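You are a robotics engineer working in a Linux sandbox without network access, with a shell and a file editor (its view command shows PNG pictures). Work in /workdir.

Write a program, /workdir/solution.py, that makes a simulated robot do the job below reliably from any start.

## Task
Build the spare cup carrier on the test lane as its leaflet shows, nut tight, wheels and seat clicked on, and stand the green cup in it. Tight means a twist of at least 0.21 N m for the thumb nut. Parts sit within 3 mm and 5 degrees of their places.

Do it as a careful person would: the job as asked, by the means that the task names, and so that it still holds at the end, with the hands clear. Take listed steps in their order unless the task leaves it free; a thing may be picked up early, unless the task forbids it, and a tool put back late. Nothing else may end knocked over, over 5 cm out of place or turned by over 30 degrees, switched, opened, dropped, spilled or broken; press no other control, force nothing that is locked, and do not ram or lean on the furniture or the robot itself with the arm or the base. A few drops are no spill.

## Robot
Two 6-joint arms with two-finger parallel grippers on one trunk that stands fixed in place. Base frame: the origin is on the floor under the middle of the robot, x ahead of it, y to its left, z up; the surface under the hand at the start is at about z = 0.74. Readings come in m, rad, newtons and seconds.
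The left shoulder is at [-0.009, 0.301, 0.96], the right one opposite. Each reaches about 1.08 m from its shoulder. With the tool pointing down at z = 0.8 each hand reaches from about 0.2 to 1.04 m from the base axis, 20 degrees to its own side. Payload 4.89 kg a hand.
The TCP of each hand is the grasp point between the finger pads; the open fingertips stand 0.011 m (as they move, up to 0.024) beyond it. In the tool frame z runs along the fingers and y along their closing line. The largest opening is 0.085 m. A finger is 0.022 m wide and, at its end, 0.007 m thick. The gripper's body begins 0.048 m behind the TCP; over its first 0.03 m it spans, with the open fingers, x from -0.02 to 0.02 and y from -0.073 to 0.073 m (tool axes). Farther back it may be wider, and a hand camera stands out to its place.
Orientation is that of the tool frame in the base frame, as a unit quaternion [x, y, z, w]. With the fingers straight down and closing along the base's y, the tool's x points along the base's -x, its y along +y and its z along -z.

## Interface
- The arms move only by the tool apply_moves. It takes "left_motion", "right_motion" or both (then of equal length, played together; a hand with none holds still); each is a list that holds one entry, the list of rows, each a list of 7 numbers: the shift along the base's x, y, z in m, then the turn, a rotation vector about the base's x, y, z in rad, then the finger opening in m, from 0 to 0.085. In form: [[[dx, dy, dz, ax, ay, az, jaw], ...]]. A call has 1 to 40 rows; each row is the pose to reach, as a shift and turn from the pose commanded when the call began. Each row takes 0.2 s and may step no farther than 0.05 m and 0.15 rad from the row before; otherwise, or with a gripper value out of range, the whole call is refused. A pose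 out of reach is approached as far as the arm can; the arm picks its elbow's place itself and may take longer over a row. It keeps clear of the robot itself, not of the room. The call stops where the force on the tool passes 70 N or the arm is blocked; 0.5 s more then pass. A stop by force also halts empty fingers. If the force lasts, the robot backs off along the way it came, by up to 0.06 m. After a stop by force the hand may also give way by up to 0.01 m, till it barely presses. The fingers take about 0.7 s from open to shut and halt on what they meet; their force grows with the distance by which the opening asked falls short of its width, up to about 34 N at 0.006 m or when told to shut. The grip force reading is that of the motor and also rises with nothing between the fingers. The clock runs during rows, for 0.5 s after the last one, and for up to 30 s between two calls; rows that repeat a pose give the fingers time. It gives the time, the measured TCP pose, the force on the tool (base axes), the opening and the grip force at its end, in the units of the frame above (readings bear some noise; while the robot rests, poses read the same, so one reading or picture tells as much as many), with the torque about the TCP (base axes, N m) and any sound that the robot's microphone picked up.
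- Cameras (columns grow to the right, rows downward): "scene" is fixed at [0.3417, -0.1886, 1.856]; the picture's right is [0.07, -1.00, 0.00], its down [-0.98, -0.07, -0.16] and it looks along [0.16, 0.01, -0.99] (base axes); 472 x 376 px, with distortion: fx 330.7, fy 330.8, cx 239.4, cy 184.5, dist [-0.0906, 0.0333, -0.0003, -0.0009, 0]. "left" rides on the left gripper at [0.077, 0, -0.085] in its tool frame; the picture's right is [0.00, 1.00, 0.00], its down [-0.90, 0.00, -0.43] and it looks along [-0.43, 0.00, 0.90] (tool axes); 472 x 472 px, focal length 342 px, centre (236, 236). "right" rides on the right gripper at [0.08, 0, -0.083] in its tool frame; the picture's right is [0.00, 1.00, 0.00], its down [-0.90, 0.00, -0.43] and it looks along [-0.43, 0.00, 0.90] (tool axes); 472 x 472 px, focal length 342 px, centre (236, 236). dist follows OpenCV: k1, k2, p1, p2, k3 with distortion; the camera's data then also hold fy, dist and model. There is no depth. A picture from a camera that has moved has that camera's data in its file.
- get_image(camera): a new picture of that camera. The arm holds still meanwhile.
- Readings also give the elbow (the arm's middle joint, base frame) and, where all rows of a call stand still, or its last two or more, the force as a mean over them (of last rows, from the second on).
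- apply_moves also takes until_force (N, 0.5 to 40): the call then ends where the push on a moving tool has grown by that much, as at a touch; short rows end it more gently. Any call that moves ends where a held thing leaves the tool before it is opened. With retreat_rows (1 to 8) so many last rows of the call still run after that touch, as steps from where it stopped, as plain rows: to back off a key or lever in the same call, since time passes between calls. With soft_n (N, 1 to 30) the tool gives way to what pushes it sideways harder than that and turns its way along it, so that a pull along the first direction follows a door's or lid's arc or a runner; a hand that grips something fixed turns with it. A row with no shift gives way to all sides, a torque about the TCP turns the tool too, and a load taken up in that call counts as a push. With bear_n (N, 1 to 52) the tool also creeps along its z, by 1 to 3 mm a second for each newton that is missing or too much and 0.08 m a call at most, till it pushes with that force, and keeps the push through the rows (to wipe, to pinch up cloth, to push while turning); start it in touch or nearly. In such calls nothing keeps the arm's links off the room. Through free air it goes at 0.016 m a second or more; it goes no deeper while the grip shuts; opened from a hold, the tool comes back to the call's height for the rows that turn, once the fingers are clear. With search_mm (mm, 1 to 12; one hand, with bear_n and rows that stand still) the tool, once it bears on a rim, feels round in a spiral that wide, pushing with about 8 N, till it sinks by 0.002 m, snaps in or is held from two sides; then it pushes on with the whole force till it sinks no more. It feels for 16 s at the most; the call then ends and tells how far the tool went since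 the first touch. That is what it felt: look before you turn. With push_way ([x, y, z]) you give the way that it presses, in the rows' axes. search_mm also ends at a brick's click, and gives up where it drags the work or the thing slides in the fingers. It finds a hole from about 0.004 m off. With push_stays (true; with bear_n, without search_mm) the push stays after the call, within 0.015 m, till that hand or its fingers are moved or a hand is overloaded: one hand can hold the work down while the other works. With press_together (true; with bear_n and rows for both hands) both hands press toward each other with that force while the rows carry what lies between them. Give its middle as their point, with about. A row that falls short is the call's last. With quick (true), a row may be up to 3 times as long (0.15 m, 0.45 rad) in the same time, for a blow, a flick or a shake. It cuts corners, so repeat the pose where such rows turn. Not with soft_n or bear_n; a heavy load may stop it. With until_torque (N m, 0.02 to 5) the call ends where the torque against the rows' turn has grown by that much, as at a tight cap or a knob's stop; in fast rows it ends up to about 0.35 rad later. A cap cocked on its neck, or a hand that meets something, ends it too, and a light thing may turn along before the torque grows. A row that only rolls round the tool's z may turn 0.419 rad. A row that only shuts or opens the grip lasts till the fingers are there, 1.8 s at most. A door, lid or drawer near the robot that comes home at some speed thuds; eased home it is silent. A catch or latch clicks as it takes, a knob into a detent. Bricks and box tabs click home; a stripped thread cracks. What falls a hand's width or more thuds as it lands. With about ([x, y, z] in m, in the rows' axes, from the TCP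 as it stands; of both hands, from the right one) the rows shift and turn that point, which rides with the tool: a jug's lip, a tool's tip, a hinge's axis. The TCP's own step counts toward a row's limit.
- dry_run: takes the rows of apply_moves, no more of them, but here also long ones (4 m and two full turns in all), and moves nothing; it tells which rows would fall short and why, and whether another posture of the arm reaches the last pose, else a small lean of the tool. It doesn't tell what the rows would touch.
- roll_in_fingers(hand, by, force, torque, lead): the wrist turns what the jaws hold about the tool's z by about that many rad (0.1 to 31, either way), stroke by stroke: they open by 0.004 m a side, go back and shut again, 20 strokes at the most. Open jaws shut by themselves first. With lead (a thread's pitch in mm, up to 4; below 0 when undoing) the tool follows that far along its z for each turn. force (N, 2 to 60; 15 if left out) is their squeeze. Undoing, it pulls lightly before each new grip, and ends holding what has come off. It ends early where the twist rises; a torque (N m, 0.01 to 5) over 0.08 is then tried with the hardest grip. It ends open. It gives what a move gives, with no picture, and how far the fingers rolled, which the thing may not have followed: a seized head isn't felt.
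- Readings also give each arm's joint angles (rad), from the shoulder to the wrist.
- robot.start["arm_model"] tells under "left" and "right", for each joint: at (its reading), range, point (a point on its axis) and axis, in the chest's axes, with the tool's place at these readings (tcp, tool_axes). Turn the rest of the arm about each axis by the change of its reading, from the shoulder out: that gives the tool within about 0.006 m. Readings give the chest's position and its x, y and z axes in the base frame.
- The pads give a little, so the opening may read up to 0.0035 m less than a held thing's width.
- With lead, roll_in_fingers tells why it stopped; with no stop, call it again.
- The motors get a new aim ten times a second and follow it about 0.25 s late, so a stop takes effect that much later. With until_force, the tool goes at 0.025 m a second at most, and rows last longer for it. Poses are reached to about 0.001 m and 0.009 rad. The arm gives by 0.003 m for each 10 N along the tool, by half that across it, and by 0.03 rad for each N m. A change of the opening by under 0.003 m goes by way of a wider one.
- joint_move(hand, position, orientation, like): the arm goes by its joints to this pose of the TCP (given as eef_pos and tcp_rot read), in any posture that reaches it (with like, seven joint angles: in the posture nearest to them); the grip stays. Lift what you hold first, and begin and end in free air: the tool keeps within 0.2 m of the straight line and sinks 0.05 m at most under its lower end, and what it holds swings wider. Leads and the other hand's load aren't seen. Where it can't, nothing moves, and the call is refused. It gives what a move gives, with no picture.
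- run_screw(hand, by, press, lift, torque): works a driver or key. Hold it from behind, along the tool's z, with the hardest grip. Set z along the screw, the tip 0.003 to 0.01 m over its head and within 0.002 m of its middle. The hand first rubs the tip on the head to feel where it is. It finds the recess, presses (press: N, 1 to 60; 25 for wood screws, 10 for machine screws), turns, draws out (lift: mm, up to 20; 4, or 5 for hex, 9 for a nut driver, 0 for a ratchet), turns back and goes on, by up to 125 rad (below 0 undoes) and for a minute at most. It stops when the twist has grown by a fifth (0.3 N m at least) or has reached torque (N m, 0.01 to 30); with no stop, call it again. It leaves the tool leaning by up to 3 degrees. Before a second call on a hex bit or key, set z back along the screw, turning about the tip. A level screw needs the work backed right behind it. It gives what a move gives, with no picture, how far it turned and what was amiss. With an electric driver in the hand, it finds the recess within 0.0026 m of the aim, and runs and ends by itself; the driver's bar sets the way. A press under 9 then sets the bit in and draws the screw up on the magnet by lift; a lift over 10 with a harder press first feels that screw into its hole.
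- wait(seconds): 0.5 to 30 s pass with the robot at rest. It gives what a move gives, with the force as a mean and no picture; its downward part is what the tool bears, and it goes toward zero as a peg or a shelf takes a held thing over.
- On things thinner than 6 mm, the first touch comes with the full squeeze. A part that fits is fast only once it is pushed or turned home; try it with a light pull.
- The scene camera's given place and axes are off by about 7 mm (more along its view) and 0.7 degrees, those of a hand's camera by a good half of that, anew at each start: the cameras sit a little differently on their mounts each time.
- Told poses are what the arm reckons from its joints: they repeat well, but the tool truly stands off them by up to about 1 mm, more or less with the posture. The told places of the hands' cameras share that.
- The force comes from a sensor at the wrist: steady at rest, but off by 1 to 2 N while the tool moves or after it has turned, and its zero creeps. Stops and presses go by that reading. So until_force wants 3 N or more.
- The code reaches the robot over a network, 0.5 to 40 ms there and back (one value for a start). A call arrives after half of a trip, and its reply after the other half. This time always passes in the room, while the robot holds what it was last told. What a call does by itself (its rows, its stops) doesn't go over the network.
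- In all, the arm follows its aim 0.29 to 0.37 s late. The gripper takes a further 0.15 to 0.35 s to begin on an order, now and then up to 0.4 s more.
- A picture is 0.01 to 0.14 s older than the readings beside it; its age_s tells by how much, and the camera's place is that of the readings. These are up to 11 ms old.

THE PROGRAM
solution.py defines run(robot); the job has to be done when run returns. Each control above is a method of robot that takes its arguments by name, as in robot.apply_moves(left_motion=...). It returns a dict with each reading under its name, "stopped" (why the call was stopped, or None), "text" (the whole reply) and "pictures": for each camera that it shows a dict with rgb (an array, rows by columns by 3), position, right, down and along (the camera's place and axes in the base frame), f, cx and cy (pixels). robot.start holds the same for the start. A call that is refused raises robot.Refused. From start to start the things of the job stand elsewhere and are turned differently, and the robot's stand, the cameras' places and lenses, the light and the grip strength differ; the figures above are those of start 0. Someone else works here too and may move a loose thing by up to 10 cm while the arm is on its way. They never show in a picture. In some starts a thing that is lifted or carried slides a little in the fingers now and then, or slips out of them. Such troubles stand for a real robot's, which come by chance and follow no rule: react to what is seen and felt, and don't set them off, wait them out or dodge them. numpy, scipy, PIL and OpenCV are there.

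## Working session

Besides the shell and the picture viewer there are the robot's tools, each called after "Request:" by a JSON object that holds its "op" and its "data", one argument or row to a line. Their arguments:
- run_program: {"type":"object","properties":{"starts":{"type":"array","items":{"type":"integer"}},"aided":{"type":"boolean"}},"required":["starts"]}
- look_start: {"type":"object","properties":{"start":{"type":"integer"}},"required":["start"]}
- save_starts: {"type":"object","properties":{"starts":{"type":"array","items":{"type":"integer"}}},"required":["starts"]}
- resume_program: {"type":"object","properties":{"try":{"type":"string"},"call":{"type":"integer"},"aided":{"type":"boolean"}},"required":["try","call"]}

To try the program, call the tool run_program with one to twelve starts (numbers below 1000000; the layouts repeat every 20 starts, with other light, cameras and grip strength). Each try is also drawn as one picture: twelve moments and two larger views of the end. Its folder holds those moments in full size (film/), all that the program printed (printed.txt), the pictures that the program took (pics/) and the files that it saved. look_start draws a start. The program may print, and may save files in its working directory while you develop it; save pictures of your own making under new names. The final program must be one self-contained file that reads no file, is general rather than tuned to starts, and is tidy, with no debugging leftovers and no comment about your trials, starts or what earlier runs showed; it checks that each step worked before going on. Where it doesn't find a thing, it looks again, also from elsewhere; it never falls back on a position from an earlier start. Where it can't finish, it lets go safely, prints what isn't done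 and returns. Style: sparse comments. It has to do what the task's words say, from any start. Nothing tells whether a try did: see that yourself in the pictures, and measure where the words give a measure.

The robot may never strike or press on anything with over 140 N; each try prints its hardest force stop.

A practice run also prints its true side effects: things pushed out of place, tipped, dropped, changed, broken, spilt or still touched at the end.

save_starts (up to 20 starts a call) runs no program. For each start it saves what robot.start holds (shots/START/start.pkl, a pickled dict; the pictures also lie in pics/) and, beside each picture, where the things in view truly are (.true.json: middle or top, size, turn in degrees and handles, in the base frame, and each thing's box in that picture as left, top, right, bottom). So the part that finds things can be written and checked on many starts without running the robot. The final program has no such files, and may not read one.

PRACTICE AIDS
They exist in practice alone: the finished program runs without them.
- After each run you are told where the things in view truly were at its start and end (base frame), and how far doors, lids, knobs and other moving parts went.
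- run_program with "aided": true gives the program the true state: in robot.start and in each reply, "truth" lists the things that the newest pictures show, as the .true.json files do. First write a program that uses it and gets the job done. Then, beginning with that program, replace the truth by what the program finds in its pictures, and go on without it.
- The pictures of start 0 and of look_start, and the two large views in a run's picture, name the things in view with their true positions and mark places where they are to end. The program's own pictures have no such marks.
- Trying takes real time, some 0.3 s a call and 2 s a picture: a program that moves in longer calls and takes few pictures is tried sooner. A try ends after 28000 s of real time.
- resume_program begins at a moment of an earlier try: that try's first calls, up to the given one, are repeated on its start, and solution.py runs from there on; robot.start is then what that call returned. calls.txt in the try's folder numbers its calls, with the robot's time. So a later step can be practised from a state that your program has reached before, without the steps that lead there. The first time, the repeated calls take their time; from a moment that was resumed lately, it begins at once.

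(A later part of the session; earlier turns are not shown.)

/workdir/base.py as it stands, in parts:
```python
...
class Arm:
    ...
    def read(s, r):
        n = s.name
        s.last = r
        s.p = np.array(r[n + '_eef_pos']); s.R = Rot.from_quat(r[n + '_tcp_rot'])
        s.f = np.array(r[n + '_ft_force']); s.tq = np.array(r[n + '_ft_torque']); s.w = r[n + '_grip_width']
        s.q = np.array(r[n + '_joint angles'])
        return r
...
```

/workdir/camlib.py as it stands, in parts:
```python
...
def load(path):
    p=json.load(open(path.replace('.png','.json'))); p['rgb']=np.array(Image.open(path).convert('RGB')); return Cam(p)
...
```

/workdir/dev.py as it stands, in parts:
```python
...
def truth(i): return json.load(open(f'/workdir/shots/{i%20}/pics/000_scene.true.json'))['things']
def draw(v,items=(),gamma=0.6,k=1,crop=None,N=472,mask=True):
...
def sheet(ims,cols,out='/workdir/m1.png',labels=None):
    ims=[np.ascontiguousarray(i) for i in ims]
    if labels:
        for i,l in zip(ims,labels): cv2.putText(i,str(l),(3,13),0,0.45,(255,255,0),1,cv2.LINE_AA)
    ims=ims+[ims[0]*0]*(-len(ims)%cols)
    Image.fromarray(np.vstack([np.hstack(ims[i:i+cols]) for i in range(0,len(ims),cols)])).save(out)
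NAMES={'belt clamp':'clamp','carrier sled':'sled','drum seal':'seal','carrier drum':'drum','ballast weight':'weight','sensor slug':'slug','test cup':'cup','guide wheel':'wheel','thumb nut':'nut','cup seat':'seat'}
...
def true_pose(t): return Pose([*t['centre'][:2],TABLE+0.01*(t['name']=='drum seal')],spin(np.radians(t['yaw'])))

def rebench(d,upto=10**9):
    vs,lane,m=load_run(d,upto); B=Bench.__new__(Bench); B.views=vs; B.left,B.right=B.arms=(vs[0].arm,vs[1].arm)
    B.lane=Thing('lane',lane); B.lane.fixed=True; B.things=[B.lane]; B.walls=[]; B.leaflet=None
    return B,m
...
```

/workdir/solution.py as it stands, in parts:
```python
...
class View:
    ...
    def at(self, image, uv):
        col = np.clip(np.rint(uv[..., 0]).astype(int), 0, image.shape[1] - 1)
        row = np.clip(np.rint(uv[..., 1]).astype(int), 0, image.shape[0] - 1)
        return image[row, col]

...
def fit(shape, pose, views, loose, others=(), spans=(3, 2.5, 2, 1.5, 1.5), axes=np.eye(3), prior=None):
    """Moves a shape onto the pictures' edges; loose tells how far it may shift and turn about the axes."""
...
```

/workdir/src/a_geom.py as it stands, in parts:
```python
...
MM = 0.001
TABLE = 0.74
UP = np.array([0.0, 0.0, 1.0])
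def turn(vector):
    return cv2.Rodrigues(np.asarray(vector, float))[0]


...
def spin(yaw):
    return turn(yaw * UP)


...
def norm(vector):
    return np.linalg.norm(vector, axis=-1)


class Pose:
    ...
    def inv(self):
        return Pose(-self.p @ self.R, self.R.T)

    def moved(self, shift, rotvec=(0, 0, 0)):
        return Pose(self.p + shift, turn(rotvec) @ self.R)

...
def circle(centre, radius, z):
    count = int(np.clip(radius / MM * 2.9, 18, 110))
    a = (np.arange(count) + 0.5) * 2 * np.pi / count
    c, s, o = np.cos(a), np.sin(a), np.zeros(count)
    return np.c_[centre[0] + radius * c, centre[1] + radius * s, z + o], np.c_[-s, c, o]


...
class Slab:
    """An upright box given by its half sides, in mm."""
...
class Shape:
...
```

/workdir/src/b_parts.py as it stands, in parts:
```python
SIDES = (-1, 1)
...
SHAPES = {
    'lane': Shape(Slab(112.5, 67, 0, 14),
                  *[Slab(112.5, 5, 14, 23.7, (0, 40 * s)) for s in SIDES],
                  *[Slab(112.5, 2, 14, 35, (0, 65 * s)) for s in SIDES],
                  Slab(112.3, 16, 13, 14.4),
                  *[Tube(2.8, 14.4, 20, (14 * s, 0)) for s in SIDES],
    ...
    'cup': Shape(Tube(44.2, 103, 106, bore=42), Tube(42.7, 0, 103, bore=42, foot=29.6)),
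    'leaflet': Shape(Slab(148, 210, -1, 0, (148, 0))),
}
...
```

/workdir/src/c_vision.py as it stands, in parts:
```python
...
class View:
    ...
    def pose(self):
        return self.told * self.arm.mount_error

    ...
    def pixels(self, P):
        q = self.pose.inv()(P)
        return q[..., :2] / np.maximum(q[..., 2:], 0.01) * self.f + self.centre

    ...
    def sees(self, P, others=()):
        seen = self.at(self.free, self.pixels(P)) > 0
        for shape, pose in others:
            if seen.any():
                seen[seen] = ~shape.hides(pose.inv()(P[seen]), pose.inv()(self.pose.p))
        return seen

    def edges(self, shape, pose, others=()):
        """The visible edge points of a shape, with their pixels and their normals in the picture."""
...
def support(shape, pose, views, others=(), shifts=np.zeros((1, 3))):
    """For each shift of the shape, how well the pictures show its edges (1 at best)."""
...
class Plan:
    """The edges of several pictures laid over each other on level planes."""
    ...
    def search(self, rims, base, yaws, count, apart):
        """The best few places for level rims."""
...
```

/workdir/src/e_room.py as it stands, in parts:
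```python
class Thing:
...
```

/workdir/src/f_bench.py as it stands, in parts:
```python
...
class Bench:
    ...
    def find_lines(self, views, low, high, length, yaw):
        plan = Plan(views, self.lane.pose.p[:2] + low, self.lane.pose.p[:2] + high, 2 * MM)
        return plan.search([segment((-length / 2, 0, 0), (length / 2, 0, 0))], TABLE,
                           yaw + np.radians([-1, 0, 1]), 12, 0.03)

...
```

View /workdir/m1.png

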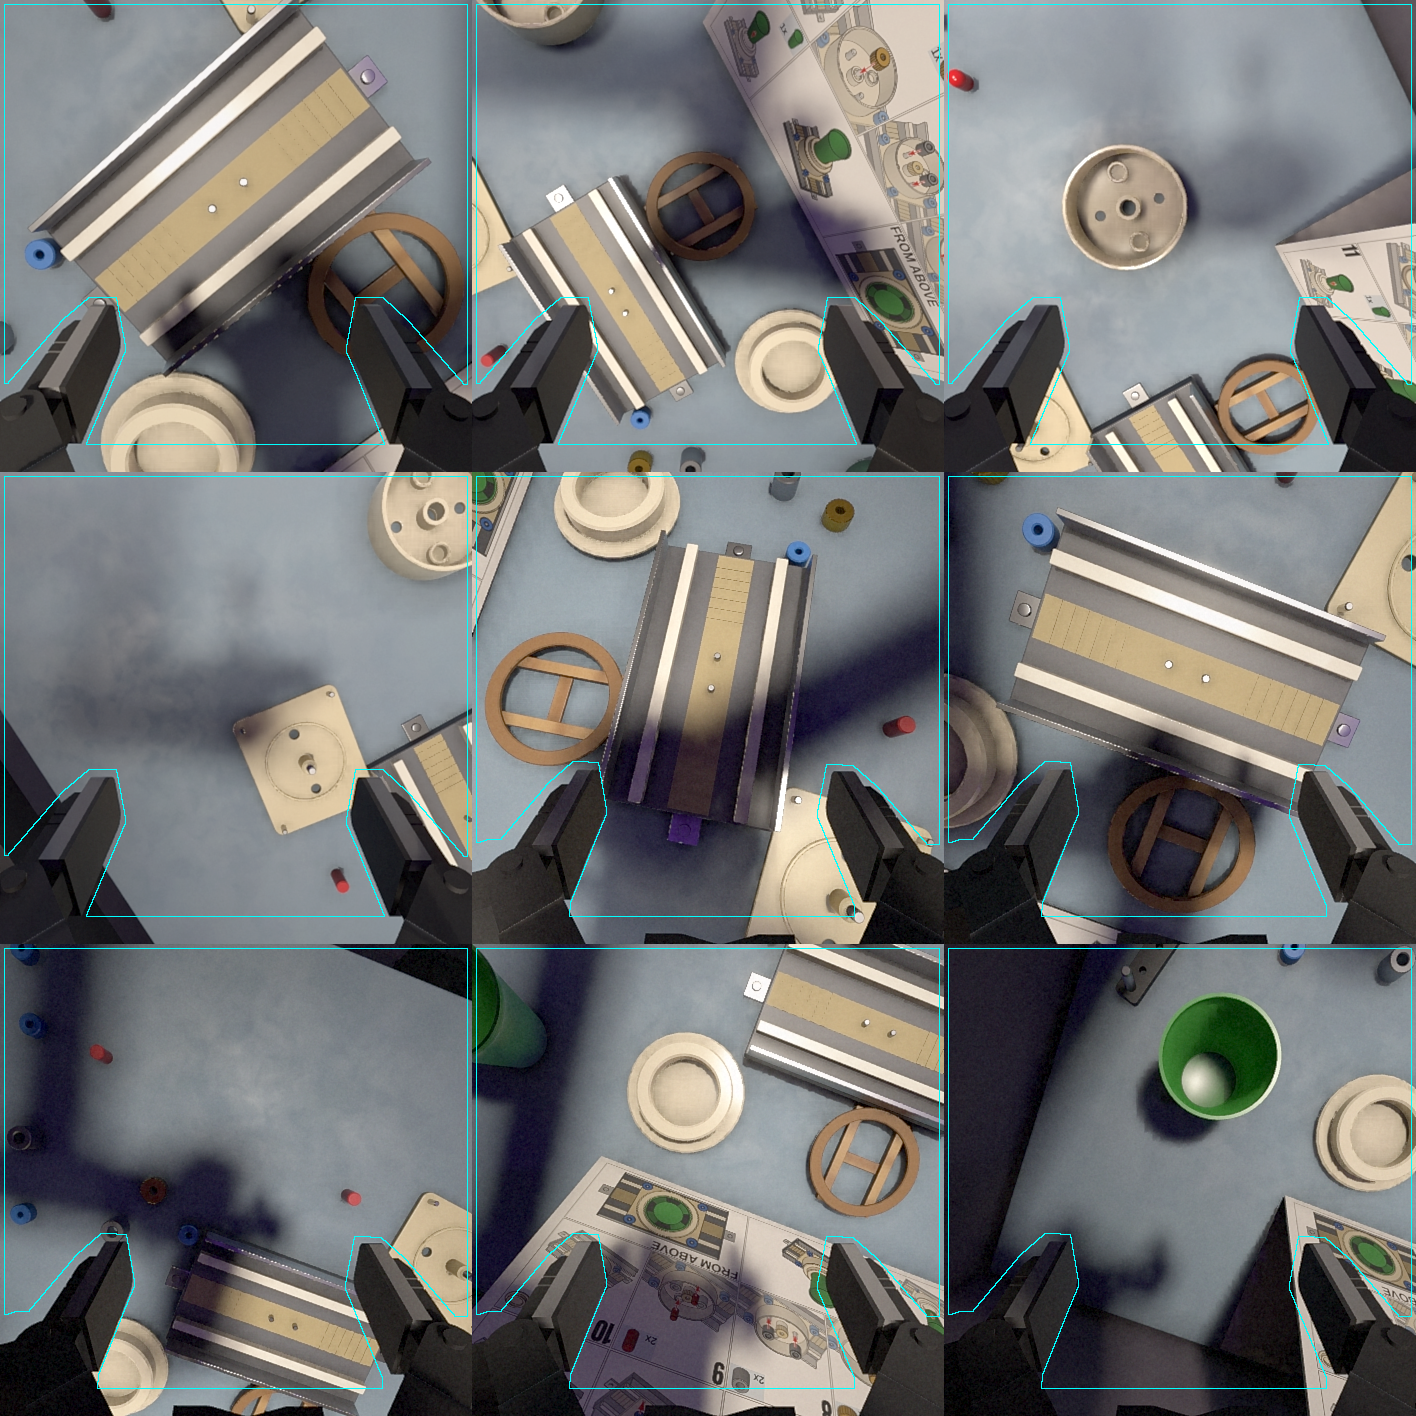

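```bash
cd /workdir && cat > t8.py <<'E'
from dev import *
for d in ['runs/010_start%d'%i for i in (2,4,6,9,15)]+['runs/009_start0']:
    B,m=rebench(d); print(d,''.join(v.arm.side[0] for v in B.views),B.lane.pose.p)
    t0=time.time()
    L=B.find_lines(B.views[2:],(0.1,-0.4),(0.4,0.4),0.4,B.lane.pose.yaw)
    for s,p in L[:4]: print('  ',round(s,2),(p.p-B.lane.pose.p).round(3),np.degrees(p.yaw).round(1))
    print(time.time()-t0)
E
python3 t8.py; cat runs/010_start4/calls.txt | head -60; python3 - <<'E'
import json,glob
names=set()
for i in range(20):
    for f in glob.glob(f'/workdir/shots/{i}/pics/*.true.json'):
        for t in json.load(open(f))['things']: names.add(t['name'])
print(names)
E
```

```text
runs/010_start2 lrlllllllllllllrrrrrrrrrrrrrr [ 0.8316 -0.0899  0.74  ]
   0.51 [0.22  0.006 0.   ] 89.8
   0.29 [0.224 0.248 0.   ] 88.8
   0.15 [ 0.388 -0.282  0.   ] 89.8
   0.14 [ 0.388 -0.248  0.   ] 89.8
0.706089973449707
runs/010_start4 lrlllllllllllllrrrrrrrrrrrrrr [ 0.5826 -0.1396  0.74  ]
   0.44 [ 0.22 -0.02  0.  ] 89.1
   0.14 [ 0.286 -0.34   0.   ] 91.1
   0.14 [ 0.304 -0.016  0.   ] 90.1
   0.14 [0.168 0.376 0.   ] 89.1
0.6703464984893799
runs/010_start6 lrlllllllllllllrrrrrrrrrrrrrr [ 0.5818 -0.0895  0.74  ]
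   0.45 [0.22  0.012 0.   ] 91.4
   0.39 [0.216 0.088 0.   ] 90.4
   0.38 [0.216 0.106 0.   ] 90.4
   0.21 [0.212 0.328 0.   ] 91.4
0.702068567276001
runs/010_start9 lrlllllllllllllrrrrrrrrrrrrrr [ 0.6816 -0.1896  0.74  ]
   0.46 [0.218 0.006 0.   ] 90.7
   0.27 [ 0.22  -0.188  0.   ] 89.7
   0.23 [0.214 0.242 0.   ] 91.7
   0.2 [0.214 0.294 0.   ] 90.7
0.6652660369873047
runs/010_start15 lrlllllllllllllrrrrrrrrrrrrrr [ 0.6319 -0.0903  0.74  ]
   0.46 [0.216 0.004 0.   ] 90.3
   0.21 [ 0.218 -0.226  0.   ] 89.3
   0.12 [ 0.368 -0.03   0.   ] 91.3
   0.12 [ 0.298 -0.01   0.   ] 90.3
0.6434333324432373
runs/009_start0 lrlllllllllllllrrrrrrrrrrrrrr [ 0.5827 -0.0892  0.74  ]
   0.55 [0.224 0.004 0.   ] 91.1
   0.14 [ 0.248 -0.268  0.   ] 90.1
   0.11 [ 0.248 -0.162  0.   ] 90.1
   0.11 [0.1   0.064 0.   ] 91.1
0.6539590358734131
1 6.2 s apply_moves
2 6.3 s get_image
3 10.8 s apply_moves
4 10.8 s get_image
5 15.2 s apply_moves
6 15.3 s get_image
7 19.3 s apply_moves
8 19.3 s get_image
9 23.5 s apply_moves
10 23.6 s get_image
11 27.7 s apply_moves
12 27.7 s get_image
13 31.4 s apply_moves
14 31.4 s get_image
15 35.3 s apply_moves
16 35.3 s get_image
17 39.9 s apply_moves
18 39.9 s get_image
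19 44.0 s apply_moves
20 44.0 s get_image
21 46.3 s apply_moves
22 46.3 s get_image
23 48.8 s apply_moves
24 48.8 s get_image
25 51.1 s apply_moves
26 51.1 s get_image
27 55.2 s apply_moves
28 56.2 s apply_moves
29 59.5 s apply_moves
30 59.5 s get_image
31 64.0 s apply_moves
32 64.1 s get_image
33 67.8 s apply_moves
34 67.8 s get_image
35 72.1 s apply_moves
36 72.1 s get_image
37 76.1 s apply_moves
38 76.2 s get_image
39 80.7 s apply_moves
40 80.7 s get_image
41 84.7 s apply_moves
42 84.7 s get_image
43 89.3 s apply_moves
44 89.3 s get_image
45 93.9 s apply_moves
46 93.9 s get_image
47 96.8 s apply_moves
48 96.9 s get_image
49 99.6 s apply_moves
50 99.6 s get_image
51 101.7 s apply_moves
52 101.7 s get_image
53 103.5 s apply_moves
54 103.6 s get_image
55 105.5 s apply_moves
56 105.5 s get_image
57 107.3 s apply_moves
{'sensor slug', 'carrier drum', 'seal rest', 'orange valve cap', 'belt clamp', 'thumb nut', 'guide wheel', 'drum seal', 'test cup', 'ballast weight', 'cup seat', 'carrier sled'}
```

```bash
cd /workdir && cat > t8.py <<'E'
from dev import *
ims=[]
for d in ['runs/010_start%d'%i for i in (2,4,6,9,15)]+['runs/009_start0']:
    B,m=rebench(d); vs=B.views
    L=B.find_lines(vs[2:],(0.1,-0.4),(0.4,0.4),0.4,B.lane.pose.yaw)
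    foot=L[0][1]
    best=None
    for half in (205,210,215):
      sh=Shape(Slab(160,half,-1,0,(160,0)))
      for slope in (48,51,54,57,60):
        p=Pose(foot.p,spin(foot.yaw-np.pi/2)@turn([0,-np.radians(slope),0]))
        S=np.outer(np.arange(-0.1,0.1,0.001),p.R[:,1])
        s=support(sh,p,vs[2:],shifts=S)
        q=p.moved(S[s.argmax()])
        q,_=fit(sh,q,vs[2:],[.005,.005,.002,.01,.05,.02],spans=(5,3,2,2,1.5))
        sc=support(sh,q,vs[2:])[0]
        if best is None or sc>best[0]: best=sc,half,slope,q,sh
    sc,half,slope,q,sh=best
    print(d,round(sc,2),half,slope,(q.p-B.lane.pose.p).round(4),np.degrees(q.tilt).round(1),np.degrees(q.yaw).round(1))
    vv=sorted(vs,key=lambda v:-len(v.edges(sh,q)[0]))[:2]
    ims+=[draw(v,[(sh,q)]) for v in vv]
sheet(ims,4)
E
python3 t8.py
```

```text
runs/010_start2 0.81 205 60 [ 0.2161 -0.007   0.0038] 58.6 -0.1
runs/010_start4 0.7 210 60 [ 0.2195 -0.0102  0.0017] 60.2 -0.4
runs/010_start6 0.49 215 60 [ 0.2205  0.0121 -0.0011] 61.5 1.1
runs/010_start9 0.51 210 57 [ 0.2171 -0.0009  0.0005] 58.0 0.0
runs/010_start15 0.64 210 60 [ 0.2155 -0.0007  0.0013] 59.6 0.4
runs/009_start0 0.58 210 60 [ 0.2225 -0.0061  0.0003] 61.5 1.2
```

View /workdir/m1.png

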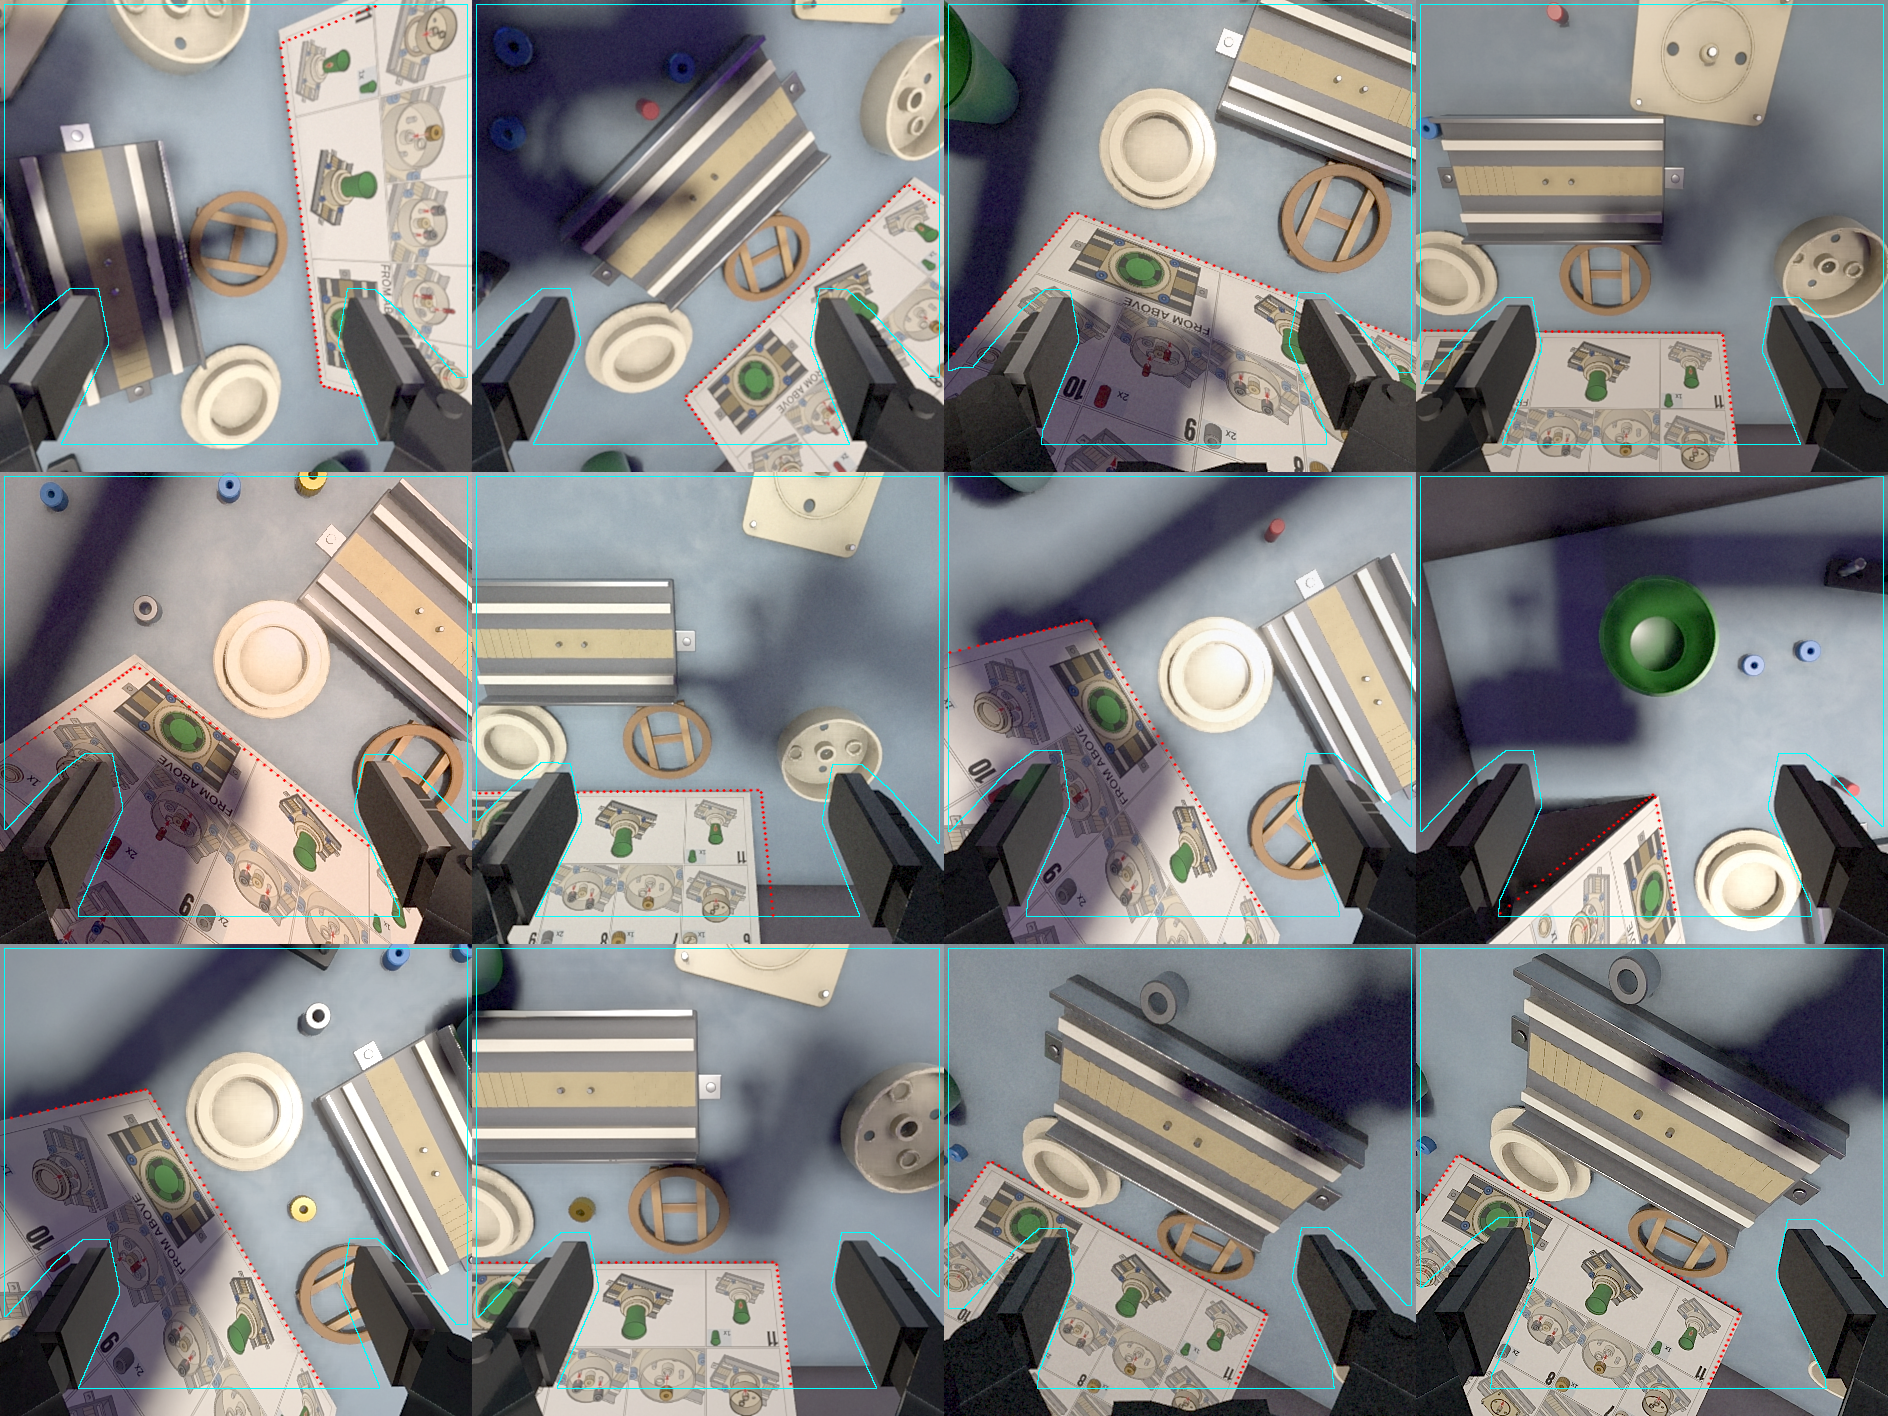

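```bash
cd /workdir && python3 - <<'E'
import re
s=open('src/b_parts.py').read()
s=s.replace("""    'leaflet': Shape(Slab(148, 210, -1, 0, (148, 0))),""","""    'rest': Shape(*[Slab(4, 52.5, 0, 10, (26 * s, 0)) for s in SIDES], Slab(22, 4, 0, 10)),
    'leaflet': Shape(Slab(155, 210, -1, 0, (155, 0))),""")
open('src/b_parts.py','w').write(s)
E
cat > t9.py <<'E'
from dev import *
COUNT=dict(cup=1,drum=1,sled=1,seat=1,seal=1,clamp=1,nut=1,weight=2,wheel=4,slug=2)
PERIOD=dict(sled=np.pi,drum=np.pi,clamp=np.pi)
for i,d in [(i,'runs/010_start%d'%i) for i in (2,4,6,9,15)]+[(0,'runs/009_start0')]:
    if len(sys.argv)>1 and str(i) not in sys.argv[1:]: continue
    B,m=rebench(d); vs=B.views[2:]; c=B.lane.pose.p[:2]; T=truth(i)
    t0=time.time()
    plan=Plan(vs,c+[-0.36,-0.52],c+[0.38,0.48],1.25*MM)
    print(d)
    for kind,n in COUNT.items():
        sh=SHAPES[kind]
        yaws=np.arange(0,np.pi,3*MM/sh.reach) if kind in('sled','clamp') else [0]
        rims=sh.tops if kind!='drum' else [r for r in sh.tops if norm(r[0].mean(0)[:2])<1e-3]
        out=[]
        for s,p in plan.search(rims,TABLE+0.01*(kind=='seal'),yaws,n+3,0.015):
            tt=[t for t in T if NAMES.get(t['name'])==kind]
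            dd=min([norm(np.array(t['centre'][:2])-p.p[:2]) for t in tt],default=9)
            out.append(f"{s:.2f}{'*' if dd<0.006 else ' '}")
        print('  ',kind,len(tt),out,round(time.time()-t0,1))
E
python3 t9.py
```

```text
runs/010_start2
   cup 1 ['0.42*', '0.28 ', '0.22 ', '0.17 '] 1.2
   drum 1 ['0.48*', '0.11 ', '0.11 ', '0.10 '] 2.3
   sled 1 ['0.48*', '0.17 ', '0.17 ', '0.16 '] 40.6
   seat 1 ['0.42*', '0.19 ', '0.18 ', '0.18 '] 41.7
   seal 1 ['0.50*', '0.26 ', '0.21 ', '0.15 '] 42.3
   clamp 1 ['0.36*', '0.21 ', '0.20 ', '0.20 '] 50.4
   nut 1 ['0.38*', '0.30 ', '0.23 ', '0.23 '] 51.0
   weight 2 ['0.53*', '0.46*', '0.26 ', '0.21 ', '0.20 '] 51.5
   wheel 4 ['0.52*', '0.51*', '0.47*', '0.39*', '0.32 ', '0.28 ', '0.27 '] 51.6
   slug 2 ['0.57*', '0.53*', '0.33 ', '0.32 ', '0.27 '] 52.1
runs/010_start4
   cup 1 ['0.49*', '0.29 ', '0.25 ', '0.18 '] 1.1
   drum 1 ['0.53*', '0.16 ', '0.14 ', '0.12 '] 2.1
   sled 1 ['0.46*', '0.16 ', '0.15 ', '0.15 '] 38.2
   seat 1 ['0.44*', '0.20 ', '0.16 ', '0.15 '] 39.2
   seal 1 ['0.55*', '0.24 ', '0.22 ', '0.22 '] 39.8
   clamp 1 ['0.37*', '0.30 ', '0.30 ', '0.29 '] 47.5
   nut 1 ['0.53*', '0.35 ', '0.30 ', '0.30 '] 47.9
   weight 2 ['0.62*', '0.49*', '0.37 ', '0.25 ', '0.25 '] 48.4
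   wheel 4 ['0.59*', '0.56*', '0.52*', '0.52*', '0.34 ', '0.33 ', '0.32 '] 48.4
   slug 2 ['0.62*', '0.60*', '0.48 ', '0.40 ', '0.37 '] 48.9
runs/010_start6
   cup 1 ['0.41*', '0.29 ', '0.27 ', '0.18 '] 1.0
   drum 1 ['0.55*', '0.14 ', '0.13 ', '0.12 '] 1.9
   sled 1 ['0.43*', '0.15 ', '0.15 ', '0.15 '] 40.3
   seat 1 ['0.36*', '0.20 ', '0.19 ', '0.16 '] 41.5
   seal 1 ['0.51*', '0.24 ', '0.21 ', '0.21 '] 42.1
   clamp 1 ['0.45*', '0.29 ', '0.25 ', '0.25 '] 48.9
   nut 1 ['0.54*', '0.26 ', '0.25 ', '0.25 '] 49.3
   weight 2 ['0.60*', '0.52*', '0.28 ', '0.26 ', '0.25 '] 49.7
   wheel 4 ['0.60*', '0.52*', '0.50*', '0.48*', '0.38 ', '0.34 ', '0.32 '] 49.8
   slug 2 ['0.62*', '0.59 ', '0.56*', '0.48 ', '0.41 '] 50.2
runs/010_start9
   cup 1 ['0.39*', '0.31 ', '0.28 ', '0.22 '] 1.3
   drum 1 ['0.51*', '0.14 ', '0.13 ', '0.13 '] 2.5
   sled 1 ['0.42*', '0.16 ', '0.16 ', '0.15 '] 39.8
   seat 1 ['0.33*', '0.19 ', '0.19 ', '0.18 '] 40.8
   seal 1 ['0.48*', '0.23 ', '0.21 ', '0.21 '] 41.2
   clamp 1 ['0.47*', '0.28 ', '0.25 ', '0.25 '] 48.4
   nut 1 ['0.48*', '0.36 ', '0.30 ', '0.27 '] 48.8
   weight 2 ['0.58*', '0.48*', '0.30 ', '0.28 ', '0.27 '] 49.3
   wheel 4 ['0.58*', '0.54*', '0.53*', '0.49*', '0.33 ', '0.32 ', '0.31 '] 49.4
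   slug 2 ['0.48*', '0.47 ', '0.43 ', '0.42*', '0.38 '] 49.9
runs/010_start15
   cup 1 ['0.40*', '0.25 ', '0.23 ', '0.22 '] 0.9
   drum 1 ['0.54*', '0.20 ', '0.13 ', '0.13 '] 2.0
   sled 1 ['0.48*', '0.17 ', '0.16 ', '0.16 '] 38.6
   seat 1 ['0.44*', '0.20 ', '0.19 ', '0.14 '] 39.7
   seal 1 ['0.49*', '0.23 ', '0.22 ', '0.22 '] 40.2
   clamp 1 ['0.45*', '0.26 ', '0.23 ', '0.23 '] 47.4
   nut 1 ['0.57*', '0.35 ', '0.28 ', '0.28 '] 47.8
   weight 2 ['0.61*', '0.53*', '0.30 ', '0.27 ', '0.25 '] 48.4
   wheel 4 ['0.55*', '0.55*', '0.43*', '0.39 ', '0.32*', '0.32 ', '0.31 '] 48.4
   slug 2 ['0.68 ', '0.63*', '0.56*', '0.54 ', '0.50 '] 49.0
runs/009_start0
   cup 1 ['0.46*', '0.24 ', '0.20 ', '0.17 '] 1.0
   drum 1 ['0.49*', '0.15 ', '0.13 ', '0.12 '] 2.2
   sled 1 ['0.45*', '0.18 ', '0.16 ', '0.16 '] 43.5
   seat 1 ['0.39*', '0.20 ', '0.19 ', '0.16 '] 44.7
   seal 1 ['0.51*', '0.23 ', '0.21 ', '0.20 '] 45.3
   clamp 1 ['0.49*', '0.26 ', '0.25 ', '0.24 '] 54.1
   nut 1 ['0.53*', '0.35 ', '0.32 ', '0.30 '] 54.7
   weight 2 ['0.51*', '0.48*', '0.32 ', '0.32 ', '0.25 '] 55.2
   wheel 4 ['0.59*', '0.59*', '0.51*', '0.32 ', '0.30 ', '0.28*', '0.26 '] 55.3
   slug 2 ['0.66*', '0.53*', '0.42 ', '0.42 ', '0.38 '] 55.8
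```

```bash
cd /workdir && cat > t10.py <<'E'
from dev import *
def tint(shape,pose,views,others):
    solid=shape.solids[0]; out=[];W=[]
    for view in views:
        eye=pose.inv()(view.pose.p)
        ring=circle((0,0),solid.r,0)[0]
        side=ring[ring@eye>0.6*solid.r*norm(eye[:2])]
        P=pose(np.vstack([circle((0,0),(solid.r+solid.bore)/2,solid.z1)[0],*[side+k*solid.z1*UP for k in (0.35,0.7)]]))
        Q=np.vstack([circle(pose.p,solid.r+d,TABLE)[0] for d in (6*MM,12*MM)])
        P=P[view.sees(P,others)]; Q=Q[view.sees(Q,[(shape,pose),*others])]
        if len(P)>10 and len(Q)>20:
            out.append(np.median(view.at(view.log,view.pixels(P)),axis=0)-np.median(view.at(view.log,view.pixels(Q)),axis=0))
            W.append(np.median(view.at(view.light,view.pixels(Q))))
    out=np.array(out); 
    return np.c_[out[:,0]-out[:,1],out[:,1]-out[:,2],out.mean(1),W]
import collections
acc=collections.defaultdict(list)
for i,d in [(i,'runs/010_start%d'%i) for i in (2,4,6,9,15)]+[(0,'runs/009_start0')]:
    B,m=rebench(d); vs=B.views[2:]; T=truth(i)
    things=[B.lane]+[Thing(NAMES[t['name']],true_pose(t)) for t in T if t['name'] in NAMES]
    for th in things[1:]:
        oth=[o.body for o in things if o is not th and norm(o.pose.p-th.pose.p)<0.1+o.shape.reach]
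        p,_=fit(th.shape,th.pose,vs,[.003,.003,.0005,.002,.002,.05],oth)
        ss=[(support(th.shape,p,[v],oth)[0],len(v.edges(th.shape,p,oth)[0])) for v in vs]
        s=support(th.shape,p,vs,oth)[0]
        acc[th.kind].append((i,s,(p.p-th.pose.p)/MM,sum(n>15 for _,n in ss),tint(th.shape,p,vs,oth) if th.kind in('nut','weight','wheel','slug') else None))
for k,a in acc.items():
    print(k,'support',np.sort([x[1] for x in a]).round(2)[:8],'views',sorted(x[3] for x in a)[:5],'maxerr',np.abs([x[2] for x in a]).max(0).round(1))
    if a[0][4] is not None:
        t=np.vstack([x[4] for x in a])
        for lo,hi in ((0,50),(50,100),(100,255)):
            u=t[(t[:,3]>lo)&(t[:,3]<=hi)]
            if len(u): print('   light',lo,len(u),[np.percentile(u[:,j],[0,10,50,90,100]).round(2) for j in range(2)])
E
python3 t10.py
```

```text
clamp support [0.5  0.51 0.52 0.53 0.55 0.63] views [2, 3, 3, 4, 9] maxerr [1.  0.8 0.9]
sled support [0.51 0.52 0.55 0.56 0.57 0.61] views [5, 8, 14, 19, 19] maxerr [0.9 0.8 0.8]
seal support [0.48 0.55 0.55 0.56 0.56 0.59] views [22, 22, 22, 22, 23] maxerr [0.8 1.1 1.9]
drum support [0.49 0.51 0.51 0.51 0.52 0.55] views [4, 5, 5, 6, 8] maxerr [0.6 0.8 0.9]
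weight support [0.5  0.5  0.54 0.55 0.56 0.56 0.56 0.56] views [2, 3, 3, 4, 4] maxerr [0.5 1.1 0.5]
   light 0 16 [array([0.  , 0.03, 0.12, 0.28, 0.34]), array([-0.55, -0.4 , -0.02,  0.07,  0.1 ])]
   light 50 25 [array([-0.03, -0.02,  0.11,  0.13,  0.34]), array([-0.61, -0.08,  0.04,  0.08,  0.09])]
   light 100 41 [array([-0.04, -0.01,  0.1 ,  0.12,  0.14]), array([-0.06, -0.03,  0.05,  0.07,  0.08])]
slug support [0.49 0.5  0.51 0.59 0.64 0.66 0.68 0.71] views [2, 2, 2, 3, 3] maxerr [1.1 1.1 0.4]
   light 0 10 [array([0.86, 0.89, 0.94, 1.  , 1.1 ]), array([-0.27, -0.18, -0.03,  0.05,  0.19])]
   light 50 19 [array([0.48, 0.62, 0.93, 1.22, 1.31]), array([-0.2 , -0.05,  0.04,  0.1 ,  0.11])]
   light 100 65 [array([0.38, 0.54, 1.  , 1.25, 1.41]), array([-0.06,  0.01,  0.06,  0.09,  0.1 ])]
cup support [0.34 0.41 0.42 0.47 0.51 0.53] views [2, 3, 5, 5, 9] maxerr [0.6 1.  1.1]
wheel support [0.43 0.43 0.47 0.48 0.52 0.54 0.55 0.55] views [2, 2, 2, 2, 3] maxerr [0.9 1.1 0.7]
   light 0 31 [array([-0.81, -0.39, -0.25, -0.13, -0.05]), array([-0.54, -0.49, -0.37, -0.23,  1.37])]
   light 50 37 [array([-0.57, -0.47, -0.32, -0.08,  0.01]), array([-0.55, -0.45, -0.4 , -0.12,  0.35])]
   light 100 96 [array([-0.52, -0.45, -0.29, -0.11, -0.03]), array([-0.46, -0.41, -0.35, -0.23,  0.25])]
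nut support [0.52 0.58 0.65 0.68 0.69 0.7 ] views [4, 10, 11, 16, 18] maxerr [0.9 0.6 0.9]
   light 0 18 [array([0.06, 0.2 , 0.36, 0.51, 0.58]), array([0.26, 0.39, 0.58, 1.05, 1.06])]
   light 50 18 [array([0.18, 0.22, 0.31, 0.4 , 0.55]), array([0.36, 0.54, 0.81, 0.9 , 0.93])]
   light 100 43 [array([0.03, 0.03, 0.31, 0.37, 0.41]), array([0.01, 0.03, 0.95, 1.03, 1.06])]
seat support [0.41 0.46 0.49 0.51 0.53 0.57] views [20, 23, 23, 23, 23] maxerr [0.7 0.8 0.6]
```

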